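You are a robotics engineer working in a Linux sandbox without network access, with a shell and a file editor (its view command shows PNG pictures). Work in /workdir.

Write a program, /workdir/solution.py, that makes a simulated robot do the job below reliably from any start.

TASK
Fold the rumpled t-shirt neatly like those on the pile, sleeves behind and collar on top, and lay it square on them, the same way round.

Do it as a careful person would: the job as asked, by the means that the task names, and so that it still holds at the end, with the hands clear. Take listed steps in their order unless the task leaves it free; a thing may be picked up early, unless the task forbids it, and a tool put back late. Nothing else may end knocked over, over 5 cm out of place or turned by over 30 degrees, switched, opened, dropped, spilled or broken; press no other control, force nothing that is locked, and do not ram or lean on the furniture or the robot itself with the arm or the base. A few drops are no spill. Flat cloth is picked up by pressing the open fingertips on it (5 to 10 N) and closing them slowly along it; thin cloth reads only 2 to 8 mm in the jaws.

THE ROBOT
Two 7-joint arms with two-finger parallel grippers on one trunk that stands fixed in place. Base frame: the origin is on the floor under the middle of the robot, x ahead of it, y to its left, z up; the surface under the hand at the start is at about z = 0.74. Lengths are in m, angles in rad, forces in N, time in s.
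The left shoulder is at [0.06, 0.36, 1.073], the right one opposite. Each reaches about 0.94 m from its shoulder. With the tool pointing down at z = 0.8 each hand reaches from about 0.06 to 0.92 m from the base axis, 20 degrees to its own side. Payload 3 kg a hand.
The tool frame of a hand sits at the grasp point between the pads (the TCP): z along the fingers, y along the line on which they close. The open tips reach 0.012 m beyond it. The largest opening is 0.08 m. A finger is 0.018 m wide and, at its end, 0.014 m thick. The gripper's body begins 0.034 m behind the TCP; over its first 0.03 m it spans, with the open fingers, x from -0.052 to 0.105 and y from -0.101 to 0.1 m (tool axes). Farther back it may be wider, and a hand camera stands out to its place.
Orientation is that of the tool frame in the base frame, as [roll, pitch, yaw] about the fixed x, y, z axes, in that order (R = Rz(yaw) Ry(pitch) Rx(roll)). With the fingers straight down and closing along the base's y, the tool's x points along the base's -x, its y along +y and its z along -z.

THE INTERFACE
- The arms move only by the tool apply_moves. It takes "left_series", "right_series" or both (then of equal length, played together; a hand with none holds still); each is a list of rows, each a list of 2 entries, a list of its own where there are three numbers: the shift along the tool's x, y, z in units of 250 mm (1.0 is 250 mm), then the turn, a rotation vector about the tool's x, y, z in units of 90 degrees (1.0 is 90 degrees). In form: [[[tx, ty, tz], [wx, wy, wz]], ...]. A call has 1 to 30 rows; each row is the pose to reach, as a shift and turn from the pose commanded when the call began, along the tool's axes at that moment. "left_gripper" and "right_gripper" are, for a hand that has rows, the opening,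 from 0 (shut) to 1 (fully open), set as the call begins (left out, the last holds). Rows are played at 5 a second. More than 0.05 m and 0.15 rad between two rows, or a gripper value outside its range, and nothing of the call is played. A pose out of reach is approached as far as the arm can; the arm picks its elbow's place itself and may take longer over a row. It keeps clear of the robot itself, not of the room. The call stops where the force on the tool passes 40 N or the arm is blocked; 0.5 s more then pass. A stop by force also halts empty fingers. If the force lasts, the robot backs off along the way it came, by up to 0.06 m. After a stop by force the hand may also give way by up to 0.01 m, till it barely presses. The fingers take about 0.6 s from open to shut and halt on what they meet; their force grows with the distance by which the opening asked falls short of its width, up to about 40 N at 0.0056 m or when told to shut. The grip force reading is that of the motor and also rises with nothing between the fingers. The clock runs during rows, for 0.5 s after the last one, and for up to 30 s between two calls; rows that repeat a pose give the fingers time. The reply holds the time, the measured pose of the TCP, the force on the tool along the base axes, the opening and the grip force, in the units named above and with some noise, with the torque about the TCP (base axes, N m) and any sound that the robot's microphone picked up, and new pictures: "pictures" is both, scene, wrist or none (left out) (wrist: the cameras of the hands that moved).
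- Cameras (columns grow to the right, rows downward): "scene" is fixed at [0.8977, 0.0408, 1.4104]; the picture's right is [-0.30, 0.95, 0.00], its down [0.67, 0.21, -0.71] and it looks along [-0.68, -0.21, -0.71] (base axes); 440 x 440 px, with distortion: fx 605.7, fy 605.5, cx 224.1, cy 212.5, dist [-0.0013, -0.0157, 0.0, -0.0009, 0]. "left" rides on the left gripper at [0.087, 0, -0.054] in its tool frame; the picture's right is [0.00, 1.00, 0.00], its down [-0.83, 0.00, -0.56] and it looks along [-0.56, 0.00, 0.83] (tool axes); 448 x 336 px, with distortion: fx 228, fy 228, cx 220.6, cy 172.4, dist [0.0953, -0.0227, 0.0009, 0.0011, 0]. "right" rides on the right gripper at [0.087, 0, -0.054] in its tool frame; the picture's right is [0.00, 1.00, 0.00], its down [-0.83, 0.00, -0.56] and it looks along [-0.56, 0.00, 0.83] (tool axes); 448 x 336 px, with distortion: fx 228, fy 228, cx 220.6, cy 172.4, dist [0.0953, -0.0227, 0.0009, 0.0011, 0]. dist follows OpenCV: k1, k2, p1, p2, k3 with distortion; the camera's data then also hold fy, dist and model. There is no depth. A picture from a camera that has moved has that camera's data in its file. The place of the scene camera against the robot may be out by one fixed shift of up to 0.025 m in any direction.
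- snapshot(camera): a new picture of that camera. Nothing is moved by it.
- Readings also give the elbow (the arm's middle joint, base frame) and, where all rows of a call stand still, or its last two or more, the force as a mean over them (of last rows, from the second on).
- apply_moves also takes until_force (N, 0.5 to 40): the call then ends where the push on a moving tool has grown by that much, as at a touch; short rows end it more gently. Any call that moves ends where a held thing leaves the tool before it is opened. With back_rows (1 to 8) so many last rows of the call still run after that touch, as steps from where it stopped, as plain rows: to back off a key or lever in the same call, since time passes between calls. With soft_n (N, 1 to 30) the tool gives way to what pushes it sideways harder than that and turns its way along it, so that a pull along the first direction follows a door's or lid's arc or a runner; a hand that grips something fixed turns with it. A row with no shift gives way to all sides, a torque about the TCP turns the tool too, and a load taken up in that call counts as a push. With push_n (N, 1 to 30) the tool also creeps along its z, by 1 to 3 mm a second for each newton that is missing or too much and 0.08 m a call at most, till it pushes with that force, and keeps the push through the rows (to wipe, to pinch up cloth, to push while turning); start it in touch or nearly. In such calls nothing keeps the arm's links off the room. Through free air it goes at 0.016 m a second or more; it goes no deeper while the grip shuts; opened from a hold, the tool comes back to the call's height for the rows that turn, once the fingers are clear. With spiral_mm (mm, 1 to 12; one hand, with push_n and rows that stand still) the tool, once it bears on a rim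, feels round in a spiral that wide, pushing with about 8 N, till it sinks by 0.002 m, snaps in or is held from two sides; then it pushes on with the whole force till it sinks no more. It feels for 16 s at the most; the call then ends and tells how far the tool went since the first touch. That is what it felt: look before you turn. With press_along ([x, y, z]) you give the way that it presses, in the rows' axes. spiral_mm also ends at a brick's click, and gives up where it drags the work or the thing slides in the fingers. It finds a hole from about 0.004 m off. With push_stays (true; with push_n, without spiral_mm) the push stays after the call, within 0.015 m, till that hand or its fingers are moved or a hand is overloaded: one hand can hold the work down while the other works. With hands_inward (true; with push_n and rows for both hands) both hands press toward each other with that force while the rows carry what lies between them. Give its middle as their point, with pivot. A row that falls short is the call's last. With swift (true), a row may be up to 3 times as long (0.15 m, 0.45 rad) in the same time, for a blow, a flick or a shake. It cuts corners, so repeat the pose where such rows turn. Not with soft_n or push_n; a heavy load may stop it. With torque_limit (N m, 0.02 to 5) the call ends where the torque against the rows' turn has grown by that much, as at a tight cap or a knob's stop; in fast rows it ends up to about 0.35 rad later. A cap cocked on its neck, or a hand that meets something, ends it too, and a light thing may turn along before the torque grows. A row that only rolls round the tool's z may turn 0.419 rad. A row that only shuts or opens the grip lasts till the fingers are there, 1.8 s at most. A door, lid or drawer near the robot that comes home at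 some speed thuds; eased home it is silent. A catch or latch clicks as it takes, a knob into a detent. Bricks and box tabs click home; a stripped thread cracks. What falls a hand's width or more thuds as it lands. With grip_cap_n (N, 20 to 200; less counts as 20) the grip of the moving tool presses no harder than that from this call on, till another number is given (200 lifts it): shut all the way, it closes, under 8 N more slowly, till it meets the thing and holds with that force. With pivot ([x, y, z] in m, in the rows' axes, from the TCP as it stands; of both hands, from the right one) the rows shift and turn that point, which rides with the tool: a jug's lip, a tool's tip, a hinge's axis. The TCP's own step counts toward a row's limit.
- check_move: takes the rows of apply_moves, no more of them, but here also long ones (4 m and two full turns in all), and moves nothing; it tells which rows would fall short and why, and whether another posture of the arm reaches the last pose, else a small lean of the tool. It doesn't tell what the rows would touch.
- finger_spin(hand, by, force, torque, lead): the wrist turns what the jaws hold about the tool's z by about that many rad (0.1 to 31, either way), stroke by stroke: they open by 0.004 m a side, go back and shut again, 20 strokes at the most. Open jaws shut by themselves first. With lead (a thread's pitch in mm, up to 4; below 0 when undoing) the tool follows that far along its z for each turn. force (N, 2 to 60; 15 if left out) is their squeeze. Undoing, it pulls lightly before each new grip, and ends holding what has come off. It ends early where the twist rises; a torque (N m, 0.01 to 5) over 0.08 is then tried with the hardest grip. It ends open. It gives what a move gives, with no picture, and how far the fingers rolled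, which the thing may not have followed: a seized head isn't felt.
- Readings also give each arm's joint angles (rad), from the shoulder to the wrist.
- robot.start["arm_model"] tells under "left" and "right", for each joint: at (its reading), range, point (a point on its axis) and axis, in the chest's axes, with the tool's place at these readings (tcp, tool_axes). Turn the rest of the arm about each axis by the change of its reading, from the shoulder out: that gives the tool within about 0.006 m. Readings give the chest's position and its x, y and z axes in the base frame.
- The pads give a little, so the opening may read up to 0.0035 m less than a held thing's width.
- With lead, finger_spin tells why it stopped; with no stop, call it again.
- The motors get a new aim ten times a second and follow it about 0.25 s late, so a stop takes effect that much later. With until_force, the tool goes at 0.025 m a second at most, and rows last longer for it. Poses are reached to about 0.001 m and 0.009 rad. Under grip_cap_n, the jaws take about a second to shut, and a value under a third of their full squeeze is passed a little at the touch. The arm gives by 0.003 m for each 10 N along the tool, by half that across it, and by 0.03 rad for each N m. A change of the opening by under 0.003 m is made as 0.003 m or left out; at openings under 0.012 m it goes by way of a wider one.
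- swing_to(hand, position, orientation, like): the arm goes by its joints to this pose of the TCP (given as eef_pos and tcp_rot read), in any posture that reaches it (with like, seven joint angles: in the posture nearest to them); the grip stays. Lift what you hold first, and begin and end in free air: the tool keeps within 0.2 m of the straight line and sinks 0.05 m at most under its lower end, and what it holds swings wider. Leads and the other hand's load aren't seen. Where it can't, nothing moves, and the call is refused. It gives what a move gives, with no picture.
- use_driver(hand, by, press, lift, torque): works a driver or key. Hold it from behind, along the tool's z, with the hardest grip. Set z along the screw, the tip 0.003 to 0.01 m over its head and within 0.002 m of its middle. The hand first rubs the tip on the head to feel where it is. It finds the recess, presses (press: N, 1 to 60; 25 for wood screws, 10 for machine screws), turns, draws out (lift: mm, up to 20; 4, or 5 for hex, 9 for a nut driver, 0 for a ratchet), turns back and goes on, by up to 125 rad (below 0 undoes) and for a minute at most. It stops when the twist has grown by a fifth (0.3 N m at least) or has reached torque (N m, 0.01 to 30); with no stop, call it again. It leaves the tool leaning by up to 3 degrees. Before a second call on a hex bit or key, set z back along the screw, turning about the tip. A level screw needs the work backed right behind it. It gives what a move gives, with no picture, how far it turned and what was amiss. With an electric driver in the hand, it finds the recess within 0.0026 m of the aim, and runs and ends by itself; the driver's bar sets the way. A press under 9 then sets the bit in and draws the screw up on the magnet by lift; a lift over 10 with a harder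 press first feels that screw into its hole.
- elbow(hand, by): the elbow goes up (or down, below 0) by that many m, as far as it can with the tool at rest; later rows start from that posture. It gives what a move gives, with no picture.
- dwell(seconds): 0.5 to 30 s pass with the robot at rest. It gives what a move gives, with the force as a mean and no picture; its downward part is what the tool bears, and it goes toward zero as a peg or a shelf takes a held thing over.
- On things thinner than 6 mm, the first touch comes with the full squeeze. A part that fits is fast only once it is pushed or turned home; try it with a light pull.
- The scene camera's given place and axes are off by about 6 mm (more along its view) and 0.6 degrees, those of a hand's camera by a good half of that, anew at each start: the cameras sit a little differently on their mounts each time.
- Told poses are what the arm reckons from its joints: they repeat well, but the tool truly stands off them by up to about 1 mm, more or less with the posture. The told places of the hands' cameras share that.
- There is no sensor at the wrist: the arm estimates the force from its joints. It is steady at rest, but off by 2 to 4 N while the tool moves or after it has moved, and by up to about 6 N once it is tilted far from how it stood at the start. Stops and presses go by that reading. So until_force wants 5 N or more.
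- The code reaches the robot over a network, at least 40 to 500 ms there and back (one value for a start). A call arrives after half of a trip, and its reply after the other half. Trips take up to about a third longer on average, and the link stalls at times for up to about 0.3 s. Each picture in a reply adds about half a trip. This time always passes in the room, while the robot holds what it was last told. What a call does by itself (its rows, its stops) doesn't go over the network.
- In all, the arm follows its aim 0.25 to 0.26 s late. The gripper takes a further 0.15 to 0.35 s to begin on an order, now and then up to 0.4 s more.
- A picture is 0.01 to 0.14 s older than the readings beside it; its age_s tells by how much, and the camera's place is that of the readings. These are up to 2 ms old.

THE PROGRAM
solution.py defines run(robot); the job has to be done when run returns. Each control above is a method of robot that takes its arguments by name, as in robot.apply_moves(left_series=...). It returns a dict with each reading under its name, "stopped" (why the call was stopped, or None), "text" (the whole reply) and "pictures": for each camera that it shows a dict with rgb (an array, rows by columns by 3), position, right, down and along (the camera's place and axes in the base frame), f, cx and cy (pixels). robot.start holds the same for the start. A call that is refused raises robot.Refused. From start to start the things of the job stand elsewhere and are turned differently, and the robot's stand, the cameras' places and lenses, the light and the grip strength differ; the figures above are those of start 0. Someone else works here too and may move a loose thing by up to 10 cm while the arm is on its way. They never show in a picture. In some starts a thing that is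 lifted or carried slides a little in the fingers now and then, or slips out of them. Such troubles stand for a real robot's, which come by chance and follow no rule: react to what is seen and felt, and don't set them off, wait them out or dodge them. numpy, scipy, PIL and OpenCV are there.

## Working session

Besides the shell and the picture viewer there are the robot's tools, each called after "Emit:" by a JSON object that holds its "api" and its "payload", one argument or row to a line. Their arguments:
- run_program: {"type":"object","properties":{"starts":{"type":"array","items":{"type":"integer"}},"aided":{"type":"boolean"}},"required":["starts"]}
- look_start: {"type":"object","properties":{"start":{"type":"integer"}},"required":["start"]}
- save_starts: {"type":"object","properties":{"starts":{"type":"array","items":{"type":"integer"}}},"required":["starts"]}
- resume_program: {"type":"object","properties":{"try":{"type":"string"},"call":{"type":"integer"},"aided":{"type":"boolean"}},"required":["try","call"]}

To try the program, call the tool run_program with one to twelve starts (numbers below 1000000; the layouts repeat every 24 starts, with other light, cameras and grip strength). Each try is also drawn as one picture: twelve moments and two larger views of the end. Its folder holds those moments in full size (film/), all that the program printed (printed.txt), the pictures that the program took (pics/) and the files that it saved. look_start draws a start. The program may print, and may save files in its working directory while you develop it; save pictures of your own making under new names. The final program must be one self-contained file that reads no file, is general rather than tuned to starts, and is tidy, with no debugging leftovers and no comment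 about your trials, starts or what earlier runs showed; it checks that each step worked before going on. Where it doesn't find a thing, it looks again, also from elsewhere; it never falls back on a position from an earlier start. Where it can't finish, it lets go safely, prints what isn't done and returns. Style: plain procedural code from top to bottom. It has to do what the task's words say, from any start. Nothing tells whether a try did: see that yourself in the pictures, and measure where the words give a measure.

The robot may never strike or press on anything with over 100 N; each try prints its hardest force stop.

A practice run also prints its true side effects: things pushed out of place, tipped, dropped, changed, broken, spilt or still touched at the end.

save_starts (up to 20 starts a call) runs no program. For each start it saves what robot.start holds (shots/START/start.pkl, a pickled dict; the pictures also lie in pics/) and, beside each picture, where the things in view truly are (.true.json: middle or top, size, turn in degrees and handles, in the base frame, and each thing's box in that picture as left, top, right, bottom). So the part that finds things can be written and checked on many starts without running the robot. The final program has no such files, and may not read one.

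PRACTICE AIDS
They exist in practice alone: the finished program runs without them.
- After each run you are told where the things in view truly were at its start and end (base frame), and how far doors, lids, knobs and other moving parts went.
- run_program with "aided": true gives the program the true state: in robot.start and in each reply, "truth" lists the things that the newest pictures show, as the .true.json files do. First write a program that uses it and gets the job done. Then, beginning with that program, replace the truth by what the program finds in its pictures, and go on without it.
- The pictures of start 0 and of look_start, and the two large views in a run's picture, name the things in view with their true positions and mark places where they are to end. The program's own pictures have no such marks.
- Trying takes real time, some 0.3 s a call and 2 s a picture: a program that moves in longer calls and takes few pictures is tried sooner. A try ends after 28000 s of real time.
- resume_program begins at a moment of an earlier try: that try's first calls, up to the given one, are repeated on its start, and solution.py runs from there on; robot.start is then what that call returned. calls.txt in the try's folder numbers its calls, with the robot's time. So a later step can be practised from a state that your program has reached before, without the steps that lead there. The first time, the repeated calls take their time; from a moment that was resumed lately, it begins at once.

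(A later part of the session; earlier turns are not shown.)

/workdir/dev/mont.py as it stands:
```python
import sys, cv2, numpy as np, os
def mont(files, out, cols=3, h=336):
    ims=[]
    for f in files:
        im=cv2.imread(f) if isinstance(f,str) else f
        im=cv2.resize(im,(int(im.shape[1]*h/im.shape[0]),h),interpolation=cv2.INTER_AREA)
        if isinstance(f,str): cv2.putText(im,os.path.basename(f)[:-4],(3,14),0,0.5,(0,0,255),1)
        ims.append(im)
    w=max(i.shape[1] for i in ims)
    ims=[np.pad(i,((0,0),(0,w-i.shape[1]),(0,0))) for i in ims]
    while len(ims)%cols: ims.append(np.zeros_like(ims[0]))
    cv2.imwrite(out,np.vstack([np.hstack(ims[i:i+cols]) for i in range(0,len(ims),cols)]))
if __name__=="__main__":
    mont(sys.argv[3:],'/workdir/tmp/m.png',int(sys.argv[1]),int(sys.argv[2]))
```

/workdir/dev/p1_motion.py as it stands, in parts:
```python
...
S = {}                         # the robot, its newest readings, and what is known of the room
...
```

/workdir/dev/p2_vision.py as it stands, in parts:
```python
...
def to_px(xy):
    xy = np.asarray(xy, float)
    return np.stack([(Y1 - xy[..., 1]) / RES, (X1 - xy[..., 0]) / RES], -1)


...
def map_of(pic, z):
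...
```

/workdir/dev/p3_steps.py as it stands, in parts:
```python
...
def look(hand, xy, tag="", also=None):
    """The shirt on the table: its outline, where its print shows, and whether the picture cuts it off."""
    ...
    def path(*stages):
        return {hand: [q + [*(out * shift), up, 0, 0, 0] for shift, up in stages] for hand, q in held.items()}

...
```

```bash
cd /workdir && cat dev/endshow.py dev/show.py dev/p9_dev.py dev/p2_vision.py; python3 dev/endshow.py 024 3 500
```

```text
import sys,glob,pickle,re
args=sys.argv[1:]; sys.argv=['x']
exec(open('/workdir/dev/show.py').read().split("if __name__")[0])
exec(open('/workdir/dev/p3_steps.py').read())
ims=[]
def corners(d):
    for t in d['truth'] or []:
        if 'folded' not in t['name'] and 'shirt' in t['name']:
            return t
for run in args[0].split(','):
  for dd in sorted(glob.glob(f'/workdir/runs/{run}_*'),key=lambda d:int(re.findall(r'\d+',d.split('start')[-1])[0])):
    for f in sorted(glob.glob(dd+'/*_end_*.pkl')):
        d=pickle.load(open(f,'rb')); S.update(d['S']); pf=pile_frame()
        top=map_of(d['pic'],S['pile']['top']+0.015)
        k=3; c=to_px(S['pile']['middle']).astype(int)
        im=cv2.resize(top[c[1]-75:c[1]+75,c[0]-72:c[0]+72],None,fx=k,fy=k,interpolation=cv2.INTER_CUBIC)
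        im=np.clip(im*(235/max(np.percentile(im,85),60)),0,255).astype(np.uint8)[:,:,::-1].copy()
        P=lambda xy:((to_px(xy)-c+[72,75]+0.5)*k).astype(np.int32)
        cv2.polylines(im,[P(place(pf,[[-.0945,0],[.0945,0],[.0945,FOLDED],[-.0945,FOLDED]]))],True,(0,0,255),1)
        cv2.putText(im,dd.split('/')[-1].replace('start',''),(2,22),0,0.8,(0,0,255),2)
        ims.append(cv2.resize(im,None,fx=int(args[2])/450,fy=int(args[2])/450,interpolation=cv2.INTER_AREA))
        if len(args)>3:
            for g in sorted(glob.glob(dd+'/*.pkl')):
                if re.search('hang|end',g):
                    t=corners(pickle.load(open(g,'rb')))
                    if t:
                        key=[k for k in t if 'corner' in k][0]
                        pts=np.array(t[key]); print(g.split('runs/')[1][:-4],[(*np.round(unplace(pf,p[:2])*1000).astype(int).tolist(),int(p[2]*1000)) for p in pts])
            print('   ',[l.strip()[-130:] for l in open(dd+'/log.txt') if l.startswith('strip')][-1:])
mont(ims,'/workdir/tmp/m.png',int(args[1]),int(args[2]))
import sys, glob, re
exec(''.join(open(f'/workdir/dev/{f}').read() for f in ('p1_motion.py','p2_vision.py')))
import pickle
sys.path.insert(0,'/workdir/dev'); from mont import mont
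def tile(f, size=(0.56,0.64), px=200, z=None, marks=False):
    d=pickle.load(open(f,'rb')); pic=d['pic']; st=d['S']; name=f.split('/')[-1][:-4]
    if re.search('pinch|over|hang|down|raw',name): 
        im=cv2.resize(pic['rgb'],(int(px*size[1]/size[0]),px),interpolation=cv2.INTER_AREA)
    else:
        onpile=re.search('end|pile',name)
        top=map_of(pic, z or (0.81 if onpile else 0.744))
        c=st['pile']['middle'] if onpile and 'pile' in st else place(st['bench'],[0,0.22]) if 'bench' in st else np.array([0.55,-0.3])
        u=to_px(c).astype(int)+200; top=np.pad(top,((200,200),(200,200),(0,0))); a,b=int(size[0]/RES/2),int(size[1]/RES/2)
        im=cv2.resize(top[u[1]-a:u[1]+a,u[0]-b:u[0]+b],(int(px*size[1]/size[0]),px),interpolation=cv2.INTER_AREA if px<2*a else cv2.INTER_CUBIC)
    im=np.clip(im*(200/max(np.percentile(im,80),60)),0,255).astype(np.uint8)[:,:,::-1].copy()
    cv2.putText(im,f.split('start')[-1].split('/')[0]+' '+name,(2,12),0,0.42,(0,0,255),1)
    return im
if __name__=='__main__':
    run,pat,cols,px=sys.argv[1],sys.argv[2],int(sys.argv[3]),int(sys.argv[4])
    size=tuple(map(float,sys.argv[6].split(','))) if len(sys.argv)>6 else (0.56,0.64)
    dirs=[glob.glob(f'/workdir/runs/{run}_start{s}')[0] for s in sys.argv[5].split(',')] if len(sys.argv)>5 and sys.argv[5] else sorted(glob.glob(f'/workdir/runs/{run}_*'),key=lambda d:int(re.findall(r'\d+',d.split('start')[-1])[0]))
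    ims=[]
    for d in dirs:
        fs=[f for f in sorted(glob.glob(d+'/*.pkl')) if re.search(pat,f.split('/')[-1])]
        row=[tile(f,size,px) for f in fs]
        if cols>0:
            while len(row)%cols: row.append(np.zeros_like(row[0]))
        ims+=row
    mont(ims,'/workdir/tmp/m.png',abs(cols),px)


import time, pickle
V = {}
def log(*a):
    with open("log.txt", "a") as f: print(*a, file=f)
def dev_begin(robot):
    S["t0"] = time.time(); S["n"] = 0; S["calls"] = 0
    k = int(abs(robot.start["left_eef_pos"][0]) * 1e4)
    key = START_KEYS.get(tuple(np.round(robot.start["left_eef_pos"], 2)), k)
    V.update(VARIANTS[key % len(VARIANTS)]); log("variant", V)
def note(rows, i, arrived, options):
    import inspect
    S["calls"] += 1
    r = S["now"]; who = [f.function for f in inspect.stack()[2:6] if f.function not in ("go", "move", "<module>", "run")][:2]
    s = f"#{S['calls']} {'<'.join(who)} t={r['clock']:.1f}/{time.time()-S['t0']:.0f}"
    for h in rows:
        s += f" | {h[0]} {np.round(measured(h)[:3],3).tolist()} {np.round(measured(h)[3:]).astype(int).tolist()} F{r[h+'_ft_force']} w={r[h+'_width']} g={r[h+'_grasp_force']} j{np.round(r[h+'_joint angles'],1).tolist()}"
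    if not arrived and "until_force" not in options:
        s += f" SHORT {r['stopped']} want " + str({h: np.round(p[i:i+30][-1], 3).tolist() for h, p in rows.items()}) + " :: " + r["text"].split("clock")[0][:400].replace("\n", " ") + str([r[h + "_joint angles"] for h in HANDS])
    elif "until_force" in options: s += " touched" if r["stopped"] else " free"
    log(s)
def keep(reply, cam, tag):
    S["n"] += 1; S["calls"] += 1
    name = f"{S['n']:02d}_{tag}_{cam[0]}"
    pic = reply["pictures"][cam]
    pickle.dump({"pic": pic, "truth": reply.get("truth"), "S": {k: v for k, v in S.items() if k not in ("robot", "now")}}, open(name + ".pkl", "wb"))
    log(f"#{S['calls']} pic", name)
def shot(hands, tag):
    if V.get("shots"):
        for h in hands: picture(h, tag)

# ---------------------------------------------------------------- pictures
# Pictures are redrawn as maps of a level plane: up is +x, left is +y.

RES, X0, X1, Y0, Y1 = 0.002, 0.12, 1.16, -0.80, 0.90
MAP = (round((X1 - X0) / RES), round((Y1 - Y0) / RES))


def to_xy(px):
    px = np.asarray(px, float)
    return np.stack([X1 - px[..., 1] * RES, Y1 - px[..., 0] * RES], -1)


def to_px(xy):
    xy = np.asarray(xy, float)
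    return np.stack([(Y1 - xy[..., 1]) / RES, (X1 - xy[..., 0]) / RES], -1)


GRID = to_xy(np.stack(np.meshgrid(np.arange(MAP[1]), np.arange(MAP[0])), -1))


def map_of(pic, z):
    d = np.dstack([GRID, np.full(MAP, z)]) - pic["position"]
    depth = np.maximum(d @ pic["along"], 1e-6)
    x, y = d @ pic["right"] / depth, d @ pic["down"] / depth
    k1, k2, p1, p2, k3 = pic["dist"]
    r2 = np.minimum(x * x + y * y, 3.0)
    gain = 1 + k1 * r2 + k2 * r2 ** 2 + k3 * r2 ** 3
    u = (x * gain + 2 * p1 * x * y + p2 * (r2 + 2 * x * x)) * pic["f"] + pic["cx"]
    v = (y * gain + 2 * p2 * x * y + p1 * (r2 + 2 * y * y)) * pic["fy"] + pic["cy"]
    u[r2 > 2.2] = -10
    return cv2.remap(pic["rgb"], u.astype(np.float32), v.astype(np.float32), cv2.INTER_LINEAR)


def raster(outline):
    return cv2.fillPoly(np.zeros(MAP, np.uint8), [np.round(to_px(outline) * 8).astype(np.int32)], 1, shift=3) > 0


def area_of(outline):
    return cv2.contourArea(outline.astype(np.float32))


def dyed(rgb):
    """Where the picture has the shirts' colour."""
    f = cv2.GaussianBlur(rgb.astype(np.float32), (0, 0), 0.8)
    return (f[..., 1] + f[..., 2] - 2 * f[..., 0]) / (f.sum(-1) + 15) > 0.24


def outlines(mask):
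    """The outlines of the dyed patches, largest first; gaps where a print runs over an edge are bridged."""
    mask = cv2.morphologyEx(mask.astype(np.uint8), cv2.MORPH_OPEN, np.ones((3, 3), np.uint8))
    mask = cv2.morphologyEx(mask, cv2.MORPH_CLOSE, cv2.getStructuringElement(cv2.MORPH_ELLIPSE, (17, 17)))
    found = [to_xy(c[:, 0]) for c in cv2.findContours(mask, cv2.RETR_EXTERNAL, cv2.CHAIN_APPROX_NONE)[0]]
    return sorted((c for c in found if area_of(c) > 0.006), key=area_of, reverse=True)


def view_pose(xy, height, slant):
    """The pose from which a hand's camera, at that height and slanting forward so far, has xy in its middle."""
    q = pose([0, 0], 0, 0, (0, 34 - slant))
    q[:3] = np.array([xy[0] - height * np.tan(np.radians(slant)), xy[1], S["table"] + height]) - axes(q) @ [0.087, 0, -0.054]
    return q


def picture(hand, tag=""):
    reply = S["robot"].snapshot(camera=hand)
    keep(reply, hand, tag)  #DEV
    return reply["pictures"][hand]


# ---------------------------------------------------------------- the shirt's pattern
# (u, v) are across the shirt from its middle, and down it from the tips of the collar.

HALF = np.array([[0, 0.018], [0.028, 0.014], [0.05, 0.0], [0.092, 0.022], [0.135, 0.045], [0.19, 0.078],
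                 [0.242, 0.112], [0.194, 0.192], [0.157, 0.183], [0.152, 0.432], [0, 0.432]])
PATTERN = np.vstack([HALF, HALF[-2:0:-1] * [-1, 1]])
LENGTH = HALF[-1, 1]
FOLDED = 0.53 * LENGTH         # from the collar to the fold across


def resample(outline, step=0.005):
    """Evenly spaced points of a closed outline, and their outward normals."""
    q = np.vstack([outline, outline[:1]])
    s = np.r_[0, np.cumsum(np.linalg.norm(np.diff(q, axis=0), axis=1))]
    t = np.arange(0, s[-1] - step / 2, step)
    p = np.column_stack([np.interp(t, s, q[:, 0]), np.interp(t, s, q[:, 1])])
    d = np.roll(p, -2, 0) - np.roll(p, 2, 0)
    n = np.column_stack([d[:, 1], -d[:, 0]]) / np.maximum(np.linalg.norm(d, axis=1, keepdims=True), 1e-9)
    return p, n * np.sign(np.sum(q[:-1, 0] * q[1:, 1] - q[1:, 0] * q[:-1, 1]))


EDGE, NORMAL = resample(PATTERN)


def rot2(angle):
    c, s = along(angle)
    return np.array([[c, -s], [s, c]])


def place(frame, uv):
    """Pattern to base; a frame is [x, y of the collar, heading in which the collar points]; +u is then to the left."""
    return np.asarray(uv, float) @ rot2(frame[2] + 90).T + frame[:2]


def unplace(frame, xy):
    return (np.asarray(xy, float) - frame[:2]) @ rot2(frame[2] + 90)


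def match(frame, edge, normal, points, normals):
    P, N = place(frame, edge), normal @ rot2(frame[2] + 90).T
    D = np.linalg.norm(P[:, None] - points[None], axis=2) + 0.05 * (N @ normals.T < 0.75)
    return P, N, points[D.argmin(1)], D.min(1)


def refine(frame, edge, normal, points, normals):
    frame = np.array(frame, float)
    for scale in (0.02, 0.015, 0.01, 0.01, 0.007, 0.007):
        P, N, Q, d = match(frame, edge, normal, points, normals)
        w = np.exp(-0.5 * (d / scale) ** 2) + 1e-9
        c = w @ P / w.sum()
        A = np.column_stack([N, N[:, 1] * (P - c)[:, 0] - N[:, 0] * (P - c)[:, 1]])
        x = np.linalg.solve((A.T * w) @ A + np.diag([0.3, 0.3, 0.003]), (A.T * w) @ np.sum((Q - P) * N, 1))
        frame[:2] = rot2(np.degrees(x[2])) @ (frame[:2] - c) + c + x[:2]
        frame[2] = wrap(frame[2] + np.degrees(x[2]))
    return frame


def fit_pattern(outline):
    """Lays the flat pattern where it explains most of the outline."""
    points, normals = resample(outline)
    weight = np.where(EDGE[:, 1] < 0.2, 1.0, 0.6)
    cloth, middle, seeds, best = raster(outline), outline.mean(0), [], None
    for angle in range(0, 360, 6):
        R = rot2(angle + 90)
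        i, j = np.nonzero(NORMAL @ R.T @ normals.T > 0.97)
        t = points[j] - (EDGE[i] - [0, 0.2]) @ R.T - middle
        votes = cv2.GaussianBlur(np.histogram2d(t[:, 0], t[:, 1], 75, [[-0.3, 0.3]] * 2, weights=weight[i])[0], (0, 0), 1.0)
        peak = (np.array(np.unravel_index(votes.argmax(), votes.shape)) + 0.5) * 0.008 - 0.3
        seeds.append((votes.max(), [*(middle + peak - R @ [0, 0.2]), angle]))
    for _, frame in sorted(seeds, reverse=True)[:16]:
        frame = refine(frame, EDGE, NORMAL, points, normals)
        off = match(frame, EDGE, NORMAL, points, normals)[3]
        flat = raster(place(frame, PATTERN))
        outside = (cloth & ~flat).sum() / cloth.sum()
        score = weight @ np.exp(-0.5 * (off / 0.008) ** 2) / weight.sum() - 0.5 * outside
        if best is None or score > best["score"]:
            best = dict(frame=frame, score=score, outside=outside, cover=(cloth & flat).sum() / flat.sum(), off=off)
    return best



def crossing(uv, axis, value):
    """The least and the greatest other coordinate at which an outline passes that u (axis 0) or v (axis 1)."""
    on = uv[abs(uv[:, axis] - value) < 0.004, 1 - axis]
    if not len(on):
        raise Trouble("the shirt is out of shape")
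    return np.array([on.min(), on.max()])


def neck_of(outline, frame):
    """The middle between the collar's tips, and how far the outline there strays from the pattern."""
    points, normals = resample(outline)
    uv = unplace(frame, points)
    collar = (abs(EDGE[:, 0]) < 0.08) & (EDGE[:, 1] < 0.1)
    top = uv[abs(uv[:, 0]) < 0.07, 1].min()
    found = [refine([*place(frame, [u, top]), frame[2]], EDGE[collar], NORMAL[collar], points, normals) for u in (-0.02, 0, 0.02)]
    misfit = [match(f, EDGE[collar], NORMAL[collar], points, normals)[3].mean() for f in found]
    return found[np.argmin(misfit)][:2], min(misfit)
```

View /workdir/tmp/m.png

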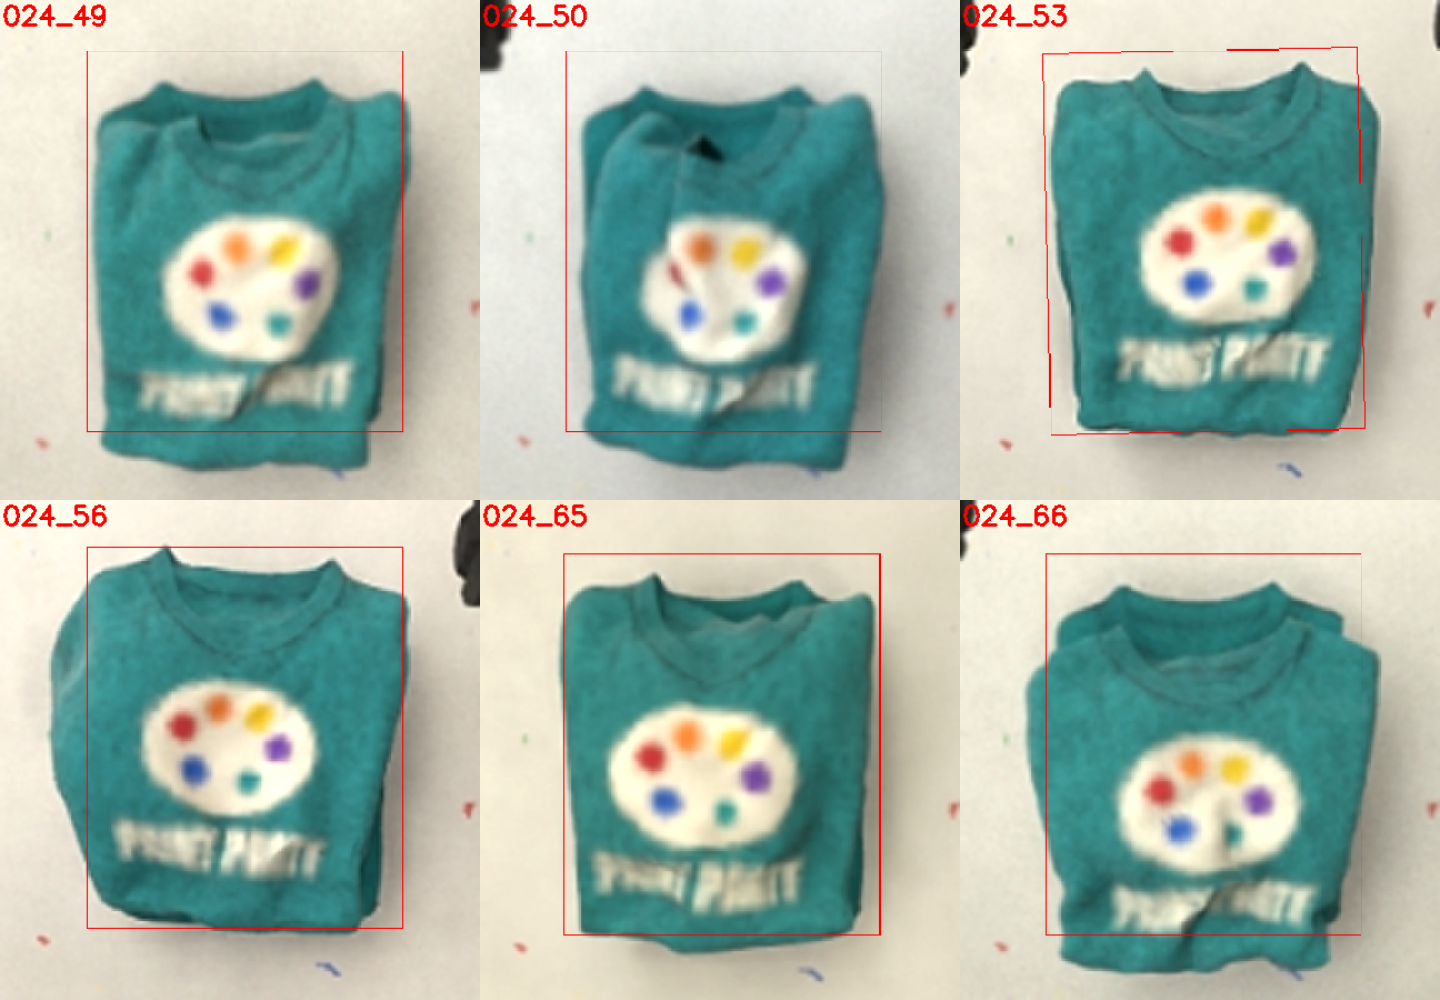

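```bash
cd /workdir && python3 dev/show.py 024 'laid' 9 190 48,51,62,52,57 0.62,0.70; for s in 48 51 62 52 57; do echo == $s; grep -E "^fit|^==|^span|TROUBLE" runs/024_start$s/log.txt | cut -c1-100 | tr '\n' ';'; echo; done
```

```text
== 48
fit [  0.601  -0.18  -16.879] 0.248 0.009 0.218 down;== untangle;span 0.511 back 0.37;fit [  0.599  -0.131 -40.19 ] 0.422 0.016 0.582 down;== turn;span 0.486 back 0.37;TROUBLE the shirt slipped;fit [  0.41   -0.275 -86.82 ] 0.195 0.028 0.307 down;== untangle;span 0.484 back 0.37;fit [  0.598  -0.117 -39.195] 0.448 0.036 0.57 down;== turn;span 0.487 back 0.37;TROUBLE the shirt slipped;fit [  0.597  -0.117 -39.435] 0.444 0.039 0.567 down;== turn;span 0.461 back 0.37;fit [  0.262   0.179 129.005] 0.229 0.03 0.471 down;== untangle;span 0.488 back 0.37;fit [  0.577  -0.175 -42.046] 0.434 0.022 0.522 up;== shoulders;span 0.302 back 0.45;fit [ 5.09000e-01 -8.50000e-02 -1.16817e+02] 0.295 0.04 0.613 down;== untangle;span 0.471 back 0.37;
== 51
fit [  0.666  -0.052 -22.557] 0.237 0.011 0.22 down;== untangle;span 0.504 back 0.37;fit [ 0.634  0.09  23.808] 0.209 0.075 0.425 down;== untangle;span 0.542 back 0.37;fit [ 0.587  0.236 45.125] 0.481 0.029 0.606 down;== turn;span 0.446 back 0.37;fit [ 0.623  0.151 26.683] 0.272 0.06 0.45 down;== untangle;span 0.495 back 0.37;fit [ 5.9900e-01 -3.2000e-02 -4.4063e+01] 0.519 0.019 0.612 down;== turn;span 0.443 back 0.37;fit [  0.351   0.324 110.891] 0.221 0.014 0.479 down;== untangle;span 0.487 back 0.37;
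== 62
fit [ 0.674 -0.039 -5.131] 0.237 0.011 0.213 down;== untangle;span 0.487 back 0.37;fit [   0.267   -0.138 -128.106] 0.23 0.037 0.458 down;== untangle;span 0.448 back 0.37;fit [  0.245   0.3   126.333] 0.3 0.018 0.432 down;== untangle;span 0.495 back 0.37;fit [  0.273   0.267 126.497] 0.289 0.038 0.46 down;== turn;span 0.503 back 0.37;fit [  0.635   0.058 -15.573] 0.221 0.079 0.407 down;== untangle;span 0.487 back 0.37;fit [ 0.546  0.245 53.852] 0.316 0.083 0.423 down;== untangle;span 0.511 back 0.37;fit [ 0.525  0.201 57.034] 0.476 0.013 0.427 down;== untangle;span 0.501 back 0.37;
== 52
fit [0.648 0.113 1.783] 0.237 0.013 0.217 down;== untangle;span 0.499 back 0.37;fit [ 0.644  0.201 15.684] 0.207 0.091 0.485 down;== untangle;span 0.479 back 0.37;fit [ 0.509  0.427 50.018] 0.207 0.182 0.397 down;== untangle;span 0.491 back 0.37;fit [  0.635   0.205 -25.315] 0.239 0.058 0.488 down;== untangle;span 0.507 back 0.37;fit [  0.229   0.351 134.922] 0.226 0.099 0.473 down;== untangle;span 0.487 back 0.37;fit [  0.584   0.107 -42.341] 0.432 0.044 0.585 up;== shoulders;span 0.288 back 0.45;fit [ 0.772  0.216 12.145] 0.439 0.015 0.871 up;== fold;TROUBLE stopped in row 3 (left hand): the arm was blocked (forearm on the other arm); the commanded ;
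== 57
fit [ 0.651  0.141 -3.372] 0.239 0.009 0.22 down;== untangle;span 0.492 back 0.37;fit [  0.627   0.116 -40.92 ] 0.516 0.02 0.664 up;== shoulders;span 0.286 back 0.45;fit [ 0.767  0.26  13.898] 0.522 0.014 0.91 up;== fold;TROUBLE stopped in row 2 (right hand): the arm was blocked (forearm on the other arm); the commanded;fit [ 4.45000e-01 -2.00000e-02 -1.34101e+02] 0.23 0.019 0.458 down;== untangle;span 0.465 back 0.37;fit [  0.603   0.135 -45.271] 0.518 0.016 0.626 down;== untangle;span 0.5 back 0.37;fit [  0.193   0.42  139.672] 0.275 0.034 0.401 down;== untangle;span 0.487 back 0.37;TROUBLE the shirt slipped;fit [  0.443   0.201 177.722] 0.36 0.021 0.342 down;== untangle;span 0.516 back 0.37;
```

View /workdir/tmp/m.png

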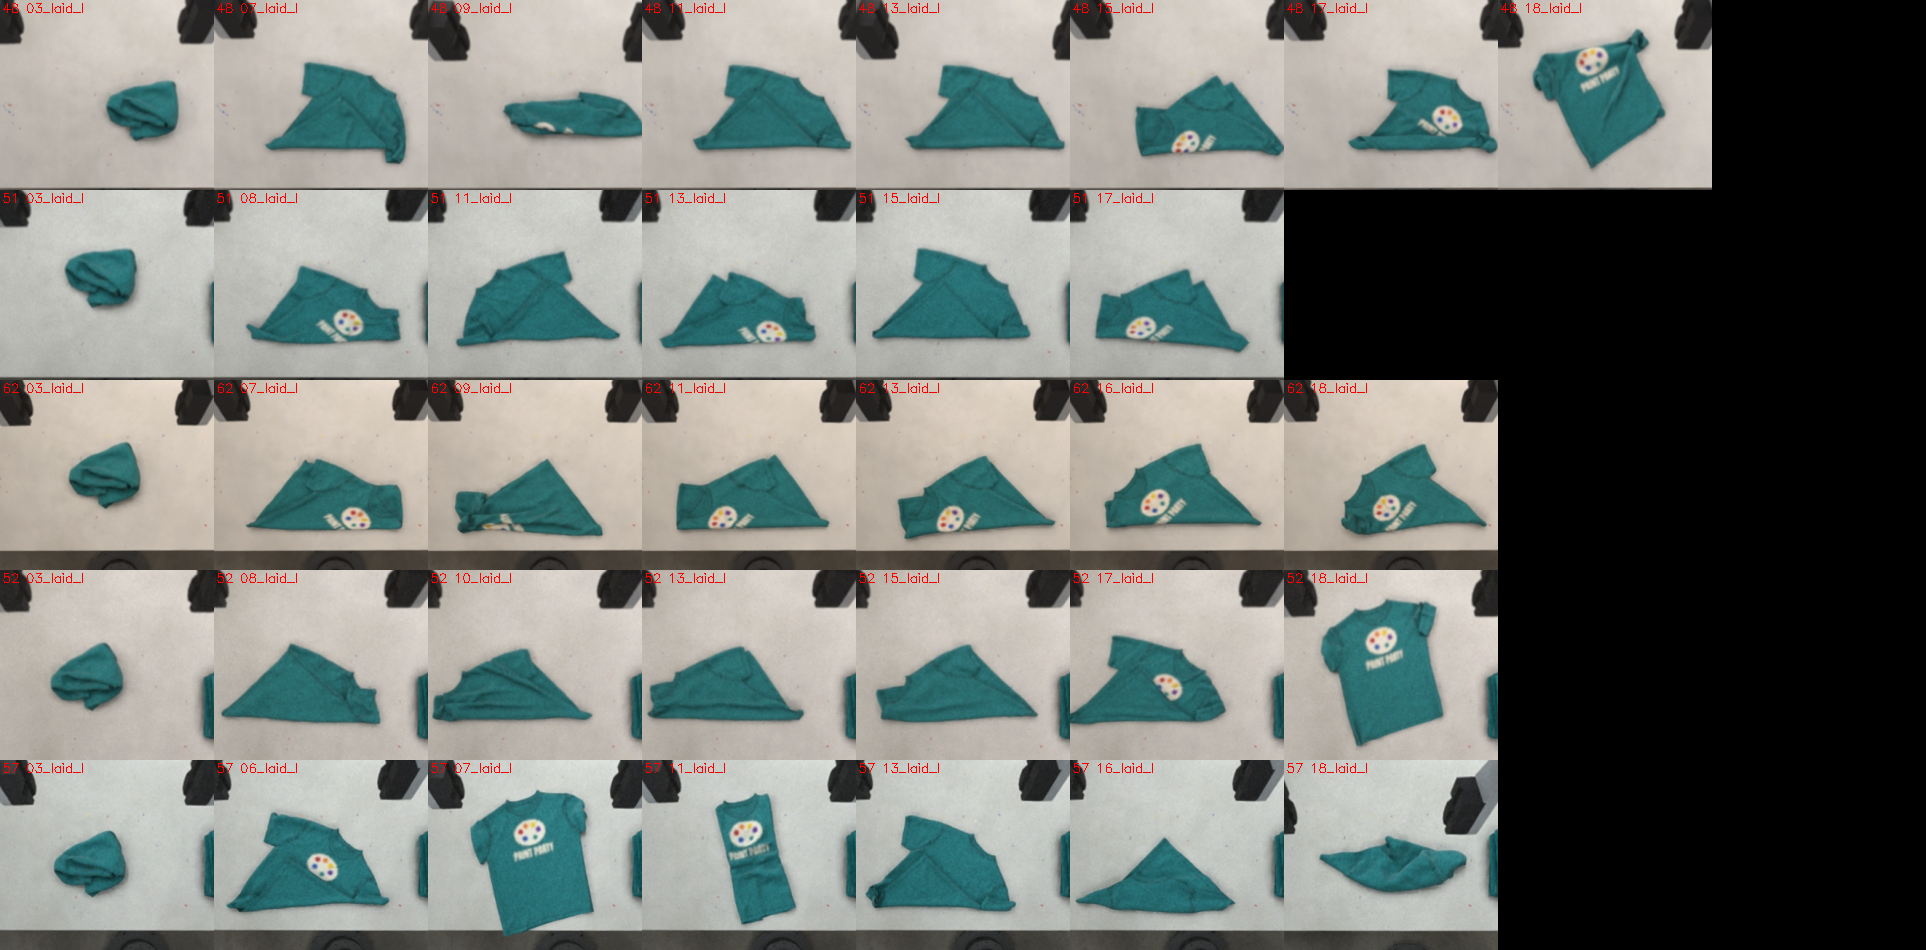

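```bash
cd /workdir && grep -B8 -A1 "SHORT" runs/024_start52/log.txt | cut -c1-620 | tail -14; echo; grep -B6 -A1 "forearm" runs/024_start57/log.txt | cut -c1-620 | head -14; cat dev/kin.py | head -80; cat dev/mock.py
```

```text
pile {'middle': [0.434, -0.24], 'angle': 0.0, 'width': 0.176, 'length': 0.212, 'printed': [0.3971, -0.2382], 'print_area': 0.0112, 'top': 0.7982}
first 0.004
#186 swing_all<pinch t=477.1/4310 | r [0.563, 0.127, 0.951] [103, 28, 6] F[-1.3, -0.5, -1.8] w=0.08 g=0.1 j[0.4, 0.5, 0.4, 1.8, 0.4, 0.7, -1.4]
#187 swing_all<pinch t=480.1/4313 | l [0.545, 0.204, 0.953] [-77, -17, -4] F[0.2, -2.1, -0.6] w=0.0798 g=0.0 j[0.0, 0.0, 0.2, 2.4, 0.5, 0.6, -1.4]
#188 through<pinch t=481.8/4316 | r [0.564, 0.116, 0.769] [103, 28, 7] F[-2.4, -0.7, -0.4] w=0.06 g=0.0 j[0.4, 0.9, 0.4, 1.7, 0.4, 0.4, -1.6] | l [0.543, 0.21, 0.772] [-77, -16, -4] F[1.9, -1.2, -0.9] w=0.0597 g=0.1 j[-0.1, 0.5, 0.4, 2.4, 0.4, 0.2, -1.6]
#189 press<pinch t=483.7/4328 | r [0.566, 0.119, 0.759] [103, 28, 6] F[-3.0, 0.5, 8.1] w=0.06 g=0.3 j[0.4, 0.9, 0.4, 1.7, 0.4, 0.4, -1.6] | l [0.545, 0.209, 0.758] [-77, -16, -4] F[-2.2, -0.3, 9.5] w=0.0597 g=0.0 j[-0.1, 0.6, 0.4, 2.4, 0.4, 0.1, -1.6]
#190 pinch<lay_on_pile t=489.6/4378 | r [0.568, 0.121, 0.759] [103, 28, 6] F[-2.4, -2.4, 5.5] w=0.0067 g=13.0 j[0.4, 0.9, 0.4, 1.7, 0.4, 0.4, -1.6] | l [0.545, 0.21, 0.758] [-76, -16, -4] F[2.7, -5.3, 9.2] w=0.007 g=9.1 j[-0.1, 0.6, 0.4, 2.4, 0.4, 0.1, -1.6]
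#191 pinch<lay_on_pile t=491.5/4394 | r [0.568, 0.121, 0.759] [103, 28, 6] F[-1.4, -1.4, 4.8] w=0.0067 g=12.5 j[0.4, 0.9, 0.4, 1.7, 0.4, 0.4, -1.6] | l [0.545, 0.211, 0.758] [-76, -16, -4] F[3.0, -4.9, 4.8] w=0.007 g=9.5 j[-0.1, 0.6, 0.4, 2.4, 0.4, 0.1, -1.6]
#192 through<lay_on_pile t=492.6/4403 | l [0.543, 0.21, 0.763] [-77, -16, -3] F[-0.4, -2.2, -0.1] w=0.0067 g=9.1 j[-0.1, 0.5, 0.4, 2.4, 0.4, 0.2, -1.5] | r [0.569, 0.123, 0.766] [103, 28, 6] F[-1.1, 1.1, -0.3] w=0.0067 g=12.2 j[0.4, 0.9, 0.4, 1.7, 0.4, 0.4, -1.6] SHORT stopped in row 3 (left hand): the arm was blocked (forearm on the other arm); the commanded pose is now the measured one want {'left': [0.662, 0.231, 1.077, -76.885, -16.557, -3.858], 'right': [0.68, 0.154, 1.076, 103.115, 28.244, 6.58]} :: [[-0.138, 0.541, 0.41, 2.384, 0.426, 0.15, -1.548], [0.374, 0.901, 0.386, 1.695, 0.426, 0.421, -1.578]]
TROUBLE stopped in row 3 (left hand): the arm was blocked (forearm on the other arm); the commanded pose is now the measured one

first 0.004
#78 swing_all<pinch t=205.7/1788 | r [0.56, 0.144, 0.952] [102, 28, 6] F[-2.2, 0.4, -1.0] w=0.0799 g=0.1 j[0.4, 0.6, 0.4, 1.7, 0.4, 0.7, -1.4]
#79 swing_all<pinch t=207.8/1793 | l [0.54, 0.231, 0.953] [-78, -17, -3] F[1.8, 0.9, 1.4] w=0.0799 g=0.0 j[0.5, -0.0, -0.3, 2.4, 0.5, 0.6, -1.5]
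#80 through<pinch t=210.3/1806 | r [0.562, 0.135, 0.769] [102, 29, 6] F[-1.4, 0.2, -0.3] w=0.05 g=0.0 j[0.4, 0.9, 0.4, 1.7, 0.4, 0.4, -1.5] | l [0.54, 0.237, 0.771] [-78, -17, -4] F[1.7, 0.5, 0.2] w=0.05 g=0.1 j[0.0, 0.5, 0.2, 2.4, 0.8, 0.2, -1.9]
#81 press<pinch t=212.2/1851 | r [0.564, 0.136, 0.759] [102, 29, 6] F[-3.2, 0.4, 10.5] w=0.05 g=0.0 j[0.4, 0.9, 0.4, 1.7, 0.4, 0.4, -1.5] | l [0.543, 0.236, 0.758] [-77, -17, -4] F[-1.1, -0.2, 8.4] w=0.0501 g=0.0 j[0.0, 0.5, 0.3, 2.4, 0.8, 0.2, -1.9]
#82 pinch<lay_on_pile t=215.0/1941 | r [0.566, 0.138, 0.759] [102, 28, 5] F[-2.8, -1.6, 6.9] w=0.0053 g=27.1 j[0.4, 0.9, 0.4, 1.7, 0.4, 0.4, -1.5] | l [0.542, 0.238, 0.759] [-77, -16, -4] F[0.8, -1.2, 6.7] w=0.0062 g=19.7 j[0.0, 0.5, 0.2, 2.4, 0.8, 0.2, -1.9]
#83 through<lay_on_pile t=216.0/1970 | l [0.54, 0.238, 0.76] [-77, -17, -4] F[1.2, 1.4, -0.2] w=0.0062 g=19.6 j[0.0, 0.5, 0.3, 2.4, 0.8, 0.2, -1.9] | r [0.564, 0.14, 0.761] [102, 29, 6] F[-1.2, 0.0, -0.1] w=0.0052 g=26.8 j[0.4, 0.9, 0.4, 1.7, 0.4, 0.4, -1.5] SHORT stopped in row 2 (right hand): the arm was blocked (forearm on the other arm); the commanded pose is now the measured one want {'left': [0.658, 0.257, 1.078, -77.589, -16.603, -3.654], 'right': [0.677, 0.17, 1.077, 102.411, 28.974, 5.474]} :: [[0.007, 0.504, 0.26, 2.375, 0.798, 0.199, -1.895], [0.391, 0.932, 0.4, 1.667, 0.391, 0.4, -1.524]]
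TROUBLE stopped in row 2 (right hand): the arm was blocked (forearm on the other arm); the commanded pose is now the measured one
#84 set_down<job t=218.9/2029 | l [0.54, 0.238, 0.901] [-77, -17, -4] F[0.6, 0.0, 0.0] w=0.04 g=0.0 j[0.1, 0.1, 0.1, 2.5, 0.6, 0.5, -1.6] | r [0.563, 0.139, 0.901] [102, 29, 6] F[-1.3, 0.3, -2.3] w=0.0402 g=0.0 j[0.4, 0.6, 0.4, 1.8, 0.4, 0.6, -1.4]
import pickle, numpy as np
from scipy.spatial.transform import Rotation as Rot
M=pickle.load(open('/workdir/shots/0/start.pkl','rb'))['arm_model']; CH=np.array([0,0,1.073])
def rod(a,t):
    K=np.array([[0,-a[2],a[1]],[a[2],0,-a[0]],[-a[1],a[0],0]]); return np.eye(3)+np.sin(t)*K+(1-np.cos(t))*K@K
def fk(h,q):
    m=M[h]; R=np.eye(3); t=np.zeros(3); P=[];A=[]
    for i in range(7):
        a=np.array(m['axis'][i]); a/=np.linalg.norm(a); p=np.array(m['point'][i])
        P.append(R@p+t+CH); A.append(R@a)
        Ri=rod(a,q[i]-m['at'][i]); t=t+R@(p-Ri@p); R=R@Ri
    return np.array(P),np.array(A),R@np.array(m['tcp'])+t+CH,R@np.array(m['tool_axes']).T
def ik(h,p,R,q0=None):
    sd=1 if h=='left' else -1
    az=-sd*np.arctan2(p[1]-.36*sd,p[0]-.06)
    q=np.array([az,.3,0,2,0,.8,-.785]) if q0 is None else np.array(q0)
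    if q0 is None:
        yaw=np.arctan2(-R[1,0],-R[0,0]); e=-sd*az-sd*np.pi/4; q[6]+=sd*((yaw-e+np.pi)%(2*np.pi)-np.pi)
    q[2]=0
    for _ in range(40):
        P,A,t,Rt=fk(h,q); e=np.r_[p-t,0.3*Rot.from_matrix(R@Rt.T).as_rotvec()]
        if np.linalg.norm(e)<1e-3: break
        J=np.vstack([np.cross(A,t-P).T,0.3*A.T]); J[:,2]=0
        d=J.T@np.linalg.solve(J@J.T+1e-4*np.eye(6),e); q+=d*min(1,.4/abs(d).max()); q[3]=max(q[3],.5)
    return q
def chain(h,q):
    P,A,t,R=fk(h,q); z=R[:,2]
    seg={'upper':(P[1],P[2]),'fore':(P[3],P[4]),'wrist':(P[4],t-.207*z),'flange':(t-.26*z,t-.1*z),
         'hand':(t-.06*z-.07*R[:,1],t-.06*z+.07*R[:,1]),'cam':(t-.06*z,t-.06*z+.08*R[:,0])}
    return {k:a+(b-a)*np.linspace(0,1,12)[:,None] for k,(a,b) in seg.items()}
def gaps(ql,qr):
    L,R=chain('left',ql),chain('right',qr)
    return sorted((round(float(np.linalg.norm(a[:,None]-b[None],axis=2).min()),3),k,l) for k,a in L.items() for l,b in R.items())
if __name__=='__main__':
    import glob,re
    for f in sorted(glob.glob('/workdir/runs/0[12][089]_*/log.txt')):
        seen=set()
        for l in open(f):
            if 'SHORT' in l and ('40 N' not in l or 'other arm' in l) and '[[' in l:
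                q=eval(l[l.rindex('[['):]); g=gaps(*q)
                if g[0] in seen or g[0][0]>.25: continue
                seen.add(g[0]); print(f.split('/')[-2][:3]+f.split('start')[1][:2],l.split()[0],l.split()[1][:14],'LIM' if max(abs(q[0][0]),abs(q[1][0]),abs(q[0][2]))>2.84 else '','HIT' if '40 N' in l else '',g[:2])
import sys, os, pickle, inspect, glob, numpy as np, cv2
os.makedirs('/workdir/tmp/mock',exist_ok=True); os.chdir('/workdir/tmp/mock')
sys.path.insert(0,'/workdir/dev'); import kin
G={}; exec(open('/workdir/solution.py').read(),G)
from scipy.spatial.transform import Rotation as Rot
PILES={0:(.487,-.442),1:(.587,-.442),3:(.487,-.342),4:(.437,-.242),5:(.537,-.292),6:(.537,-.192),11:(.437,-.192),13:(.587,-.342),14:(.537,-.392),17:(.437,-.492),18:(.637,-.392)}
place,PAT,S=G['place'],G['PATTERN'],G['S']
PRINT=np.array([[-.05,.07],[.05,.07],[.05,.19],[-.05,.19]])
class Robot:
    class Refused(Exception): pass
    def __init__(s,k):
        s.start=pickle.load(open(f'/workdir/shots/{k}/start.pkl','rb')); s.pile=np.array(PILES[k]); s.t=0; s.msgs=[]
        s.p={h:np.array(s.start[h+'_eef_pos']) for h in G['HANDS']}; s.R={h:Rot.from_euler('xyz',s.start[h+'_tcp_rot']).as_matrix() for h in G['HANDS']}
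        s.g={h:1 for h in G['HANDS']}; a=np.linspace(0,6.28,30); s.shirt=s.pile+[0.04,0.39]+0.11*np.c_[np.cos(a),np.sin(a)]; s.pr=None; s.onpile=False; s.lean=0
    def apply_moves(s,**k):
        who=[f.function for f in inspect.stack()[1:8]]; stopped=None; fz=0
        for h in G['HANDS']:
            if h+'_series' not in k: continue
            rows=k[h+'_series']; assert 1<=len(rows)<=30; n=len(rows); p0,R0=s.p[h],s.R[h]; s.g[h]=k.get(h+'_gripper',s.g[h]); assert 0<=s.g[h]<=1
            for t,w in rows:
                p=p0+R0@np.array(t)*.25; R=R0@Rot.from_rotvec(np.array(w)*np.pi/2).as_matrix()
                if np.linalg.norm(p-s.p[h])>.05 or Rot.from_matrix(s.R[h].T@R).magnitude()>.15: s.msgs.append(f'ROWLIMIT {who}')
                z=R[:,2]; c=p-.207*z-G['shoulder'](h); st=np.hypot(c@z,np.linalg.norm(c-(c@z)*z)-.088)
                if not .215<st<.719: s.msgs.append(f'REACH {h} {st:.3f} {np.round(p,2)} {[w for w in who if w not in ("play","go","move","through","job","run")][:2]}')
                floor=.815 if abs(p[:2]-s.pile).max()<.08 else .752
                if p[2]<floor: p[2]=floor; fz=6
                s.p[h],s.R[h]=p,R
        s.t+=n*.2+1
        g=kin.gaps(*[kin.ik(h,s.p[h],s.R[h]) for h in G['HANDS']])[0]
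        if g[0]<(.135 if 'lay_on_pile' in who else .13): s.msgs.append(f'GAP {g} {[w for w in who if w not in ("play","go","move","through","job","run")][:3]}')
        r=dict(stopped=stopped,clock=s.t,text='')
        for h in G['HANDS']: r.update({h+'_eef_pos':s.p[h].tolist(),h+'_tcp_rot':Rot.from_matrix(s.R[h]).as_euler('xyz').tolist(),h+'_ft_force':[0,0,fz],h+'_width':max(.003,.08*s.g[h]),h+'_grasp_force':40,h+'_elbow':[0,0,0],h+'_joint angles':[0]})
        L={f.function:f.frame.f_locals for f in inspect.stack()[1:9]}
        if 'draw_out' in who and 'untangle' in who:
            h=L['draw_out']['hand']; sd=G['SIDE'][h]; s.shirt=s.p[h][:2]+np.array([[0,0],[.06,-.3*sd],[0,-(.36 if h=='right' else .46)*sd],[-.06,-.3*sd]]); s.pr=None
        if 'let_go' in who:
            l,rr=s.p['left'][:2],s.p['right'][:2]
            def by(A,B,poly,pr):
                f=np.array([0,0,G['heading'](l-rr)-G['heading'](np.subtract(A,B))-90]); f[:2]=(l+rr)/2-place(f,(np.array(A)+B)/2)
                s.f=f; s.shirt=place(f,poly); s.pr=place(f,PRINT) if pr else None
            if 'lay' in who and 'untangle' in who:
                s.n=getattr(s,'n',0)+1; by([.145,.42],[-.23,.12],np.array([p for p in PAT if p[1]<.12+(.23+p[0])*.8+.03]),s.n>1)
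            elif 'lay' in who:
                n=L['spread']['name']
                if n=='side': by([.225,.12],[.125,.417],PAT,True)
                elif n=='hem': by([.125,.417],[-.125,.417],PAT,True)
                else: by([.15,.07],[-.15,.07],PAT,True)
            elif 'tuck' in who:
                sd=L['tuck']['s']; uv=G['unplace'](s.f,s.shirt); uv=G['resample'](uv)[0]; uv[:,0]=sd*np.minimum(sd*uv[:,0],G['fold_line'](uv[:,1])+.002); s.f[:2]=place(s.f,[sd*L['tuck']['drag'],0]); s.shirt=place(s.f,uv); s.pr=place(s.f,PRINT)
            elif 'lay_on_pile' in who: s.shirt=None; s.pr=None
        return r
    def swing_to(s,hand,position,orientation,like):
        s.p[hand]=np.array(position); s.R[hand]=Rot.from_euler('xyz',orientation).as_matrix(); s.t+=2.5
        return s.apply_moves(**{hand+'_series':[[[0,0,0],[0,0,0]]]})
    def snapshot(s,camera):
        R=s.R[camera]; pic=dict(s.start['pictures'][camera]); pic.update(position=s.p[camera]+R@[.087,0,-.054],right=R@[0,1,0],down=R@[-.829,0,-.559],along=R@[-.559,0,.829],dist=[0]*5)
        im=np.full((336,448,3),50,np.uint8)
        def poly(xy,z,col):
            d=np.c_[xy,np.full(len(xy),z)]-pic['position']; w=np.maximum(d@pic['along'],.02)
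            cv2.fillPoly(im,[np.round(np.c_[d@pic['right']/w*pic['f']+pic['cx'],d@pic['down']/w*pic['fy']+pic['cy']]).astype(np.int32)],col)
        poly(s.pile+[[-.23,-.18],[.47,-.18],[.47,1.2],[-.23,1.2]],.74,(200,200,200))
        if s.shirt is not None: poly(s.shirt,.744,(30,120,120))
        if s.pr is not None: poly(s.pr,.744,(230,230,220))
        pf=np.array([s.pile[0]+.1145,s.pile[1],0])
        poly(place(pf,[[-.09,.013],[.09,.013],[.09,.229],[-.09,.229]]),.795,(30,120,120)); poly(place(pf,PRINT),.8,(230,230,220))
        pic['rgb']=im; return dict(pictures={camera:pic})
for k in (map(int,sys.argv[1].split(',')) if len(sys.argv)>1 else PILES):
    if os.path.exists('log.txt'): os.remove('log.txt')
    S.clear(); r=Robot(k); G['run'](r); L=open('log.txt').read().split('\n')
    print(k,'t',round(r.t),[l for l in L if l[:2]=='==' or l[:5] in('TROUB','FATAL','first','span ')]); print('   ',*list(dict.fromkeys(r.msgs))[:5],sep='\n    ') if r.msgs else 0
    if any('Traceback' in l for l in L): print('\n'.join(L[-12:]))
```

```bash
cd /workdir && cat > dev/lib.py <<'EOF'
import sys,glob,pickle,re
sys.path.insert(0,'/workdir/dev')
from mont import mont
exec(''.join(open(f'/workdir/dev/{f}').read() for f in ('p1_motion.py','p2_vision.py','p3_steps.py')))
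V={}
def log(*a): pass
def load(f):
    d=pickle.load(open(f,'rb')); S.clear(); S.update(d['S']); return d
def view_of(f):
    d=load(f); g=globals()
    g['travel']=lambda *a,**k:None; g['picture']=lambda *a,**k:d['pic']
    return look('left',[0.5,0]),d
EOF
cat > tmp/t1.py <<'EOF'
exec(open('/workdir/dev/lib.py').read())
ims=[]
for f in glob.glob('/workdir/runs/024_start61/*side*.pkl')+glob.glob('/workdir/runs/024_start62/1[368]_laid*.pkl')+glob.glob('/workdir/runs/024_start62/07_laid*.pkl'):
    v,d=view_of(f)
    top=map_of(d['pic'],0.744)[:,:,::-1].copy()
    top[v['printed']]=(0,0,255)
    cv2.polylines(top,[to_px(v['outline']).astype(np.int32)],True,(0,255,255),1)
    c=to_px(v['outline'].mean(0)).astype(int); top=np.pad(top,((200,200),(200,200),(0,0)))
    ims.append(cv2.resize(top[c[1]+60:c[1]+340,c[0]+40:c[0]+360],None,fx=1.5,fy=1.5)); print(f,v['printed'].sum())
mont(ims,'/workdir/tmp/m.png',3,420)
EOF
python3 tmp/t1.py
```

```text
/workdir/runs/024_start61/10_side_l.pkl 0
/workdir/runs/024_start61/09_side_l.pkl 0
/workdir/runs/024_start62/18_laid_l.pkl 188
/workdir/runs/024_start62/16_laid_l.pkl 0
/workdir/runs/024_start62/13_laid_l.pkl 0
/workdir/runs/024_start62/07_laid_l.pkl 208
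```

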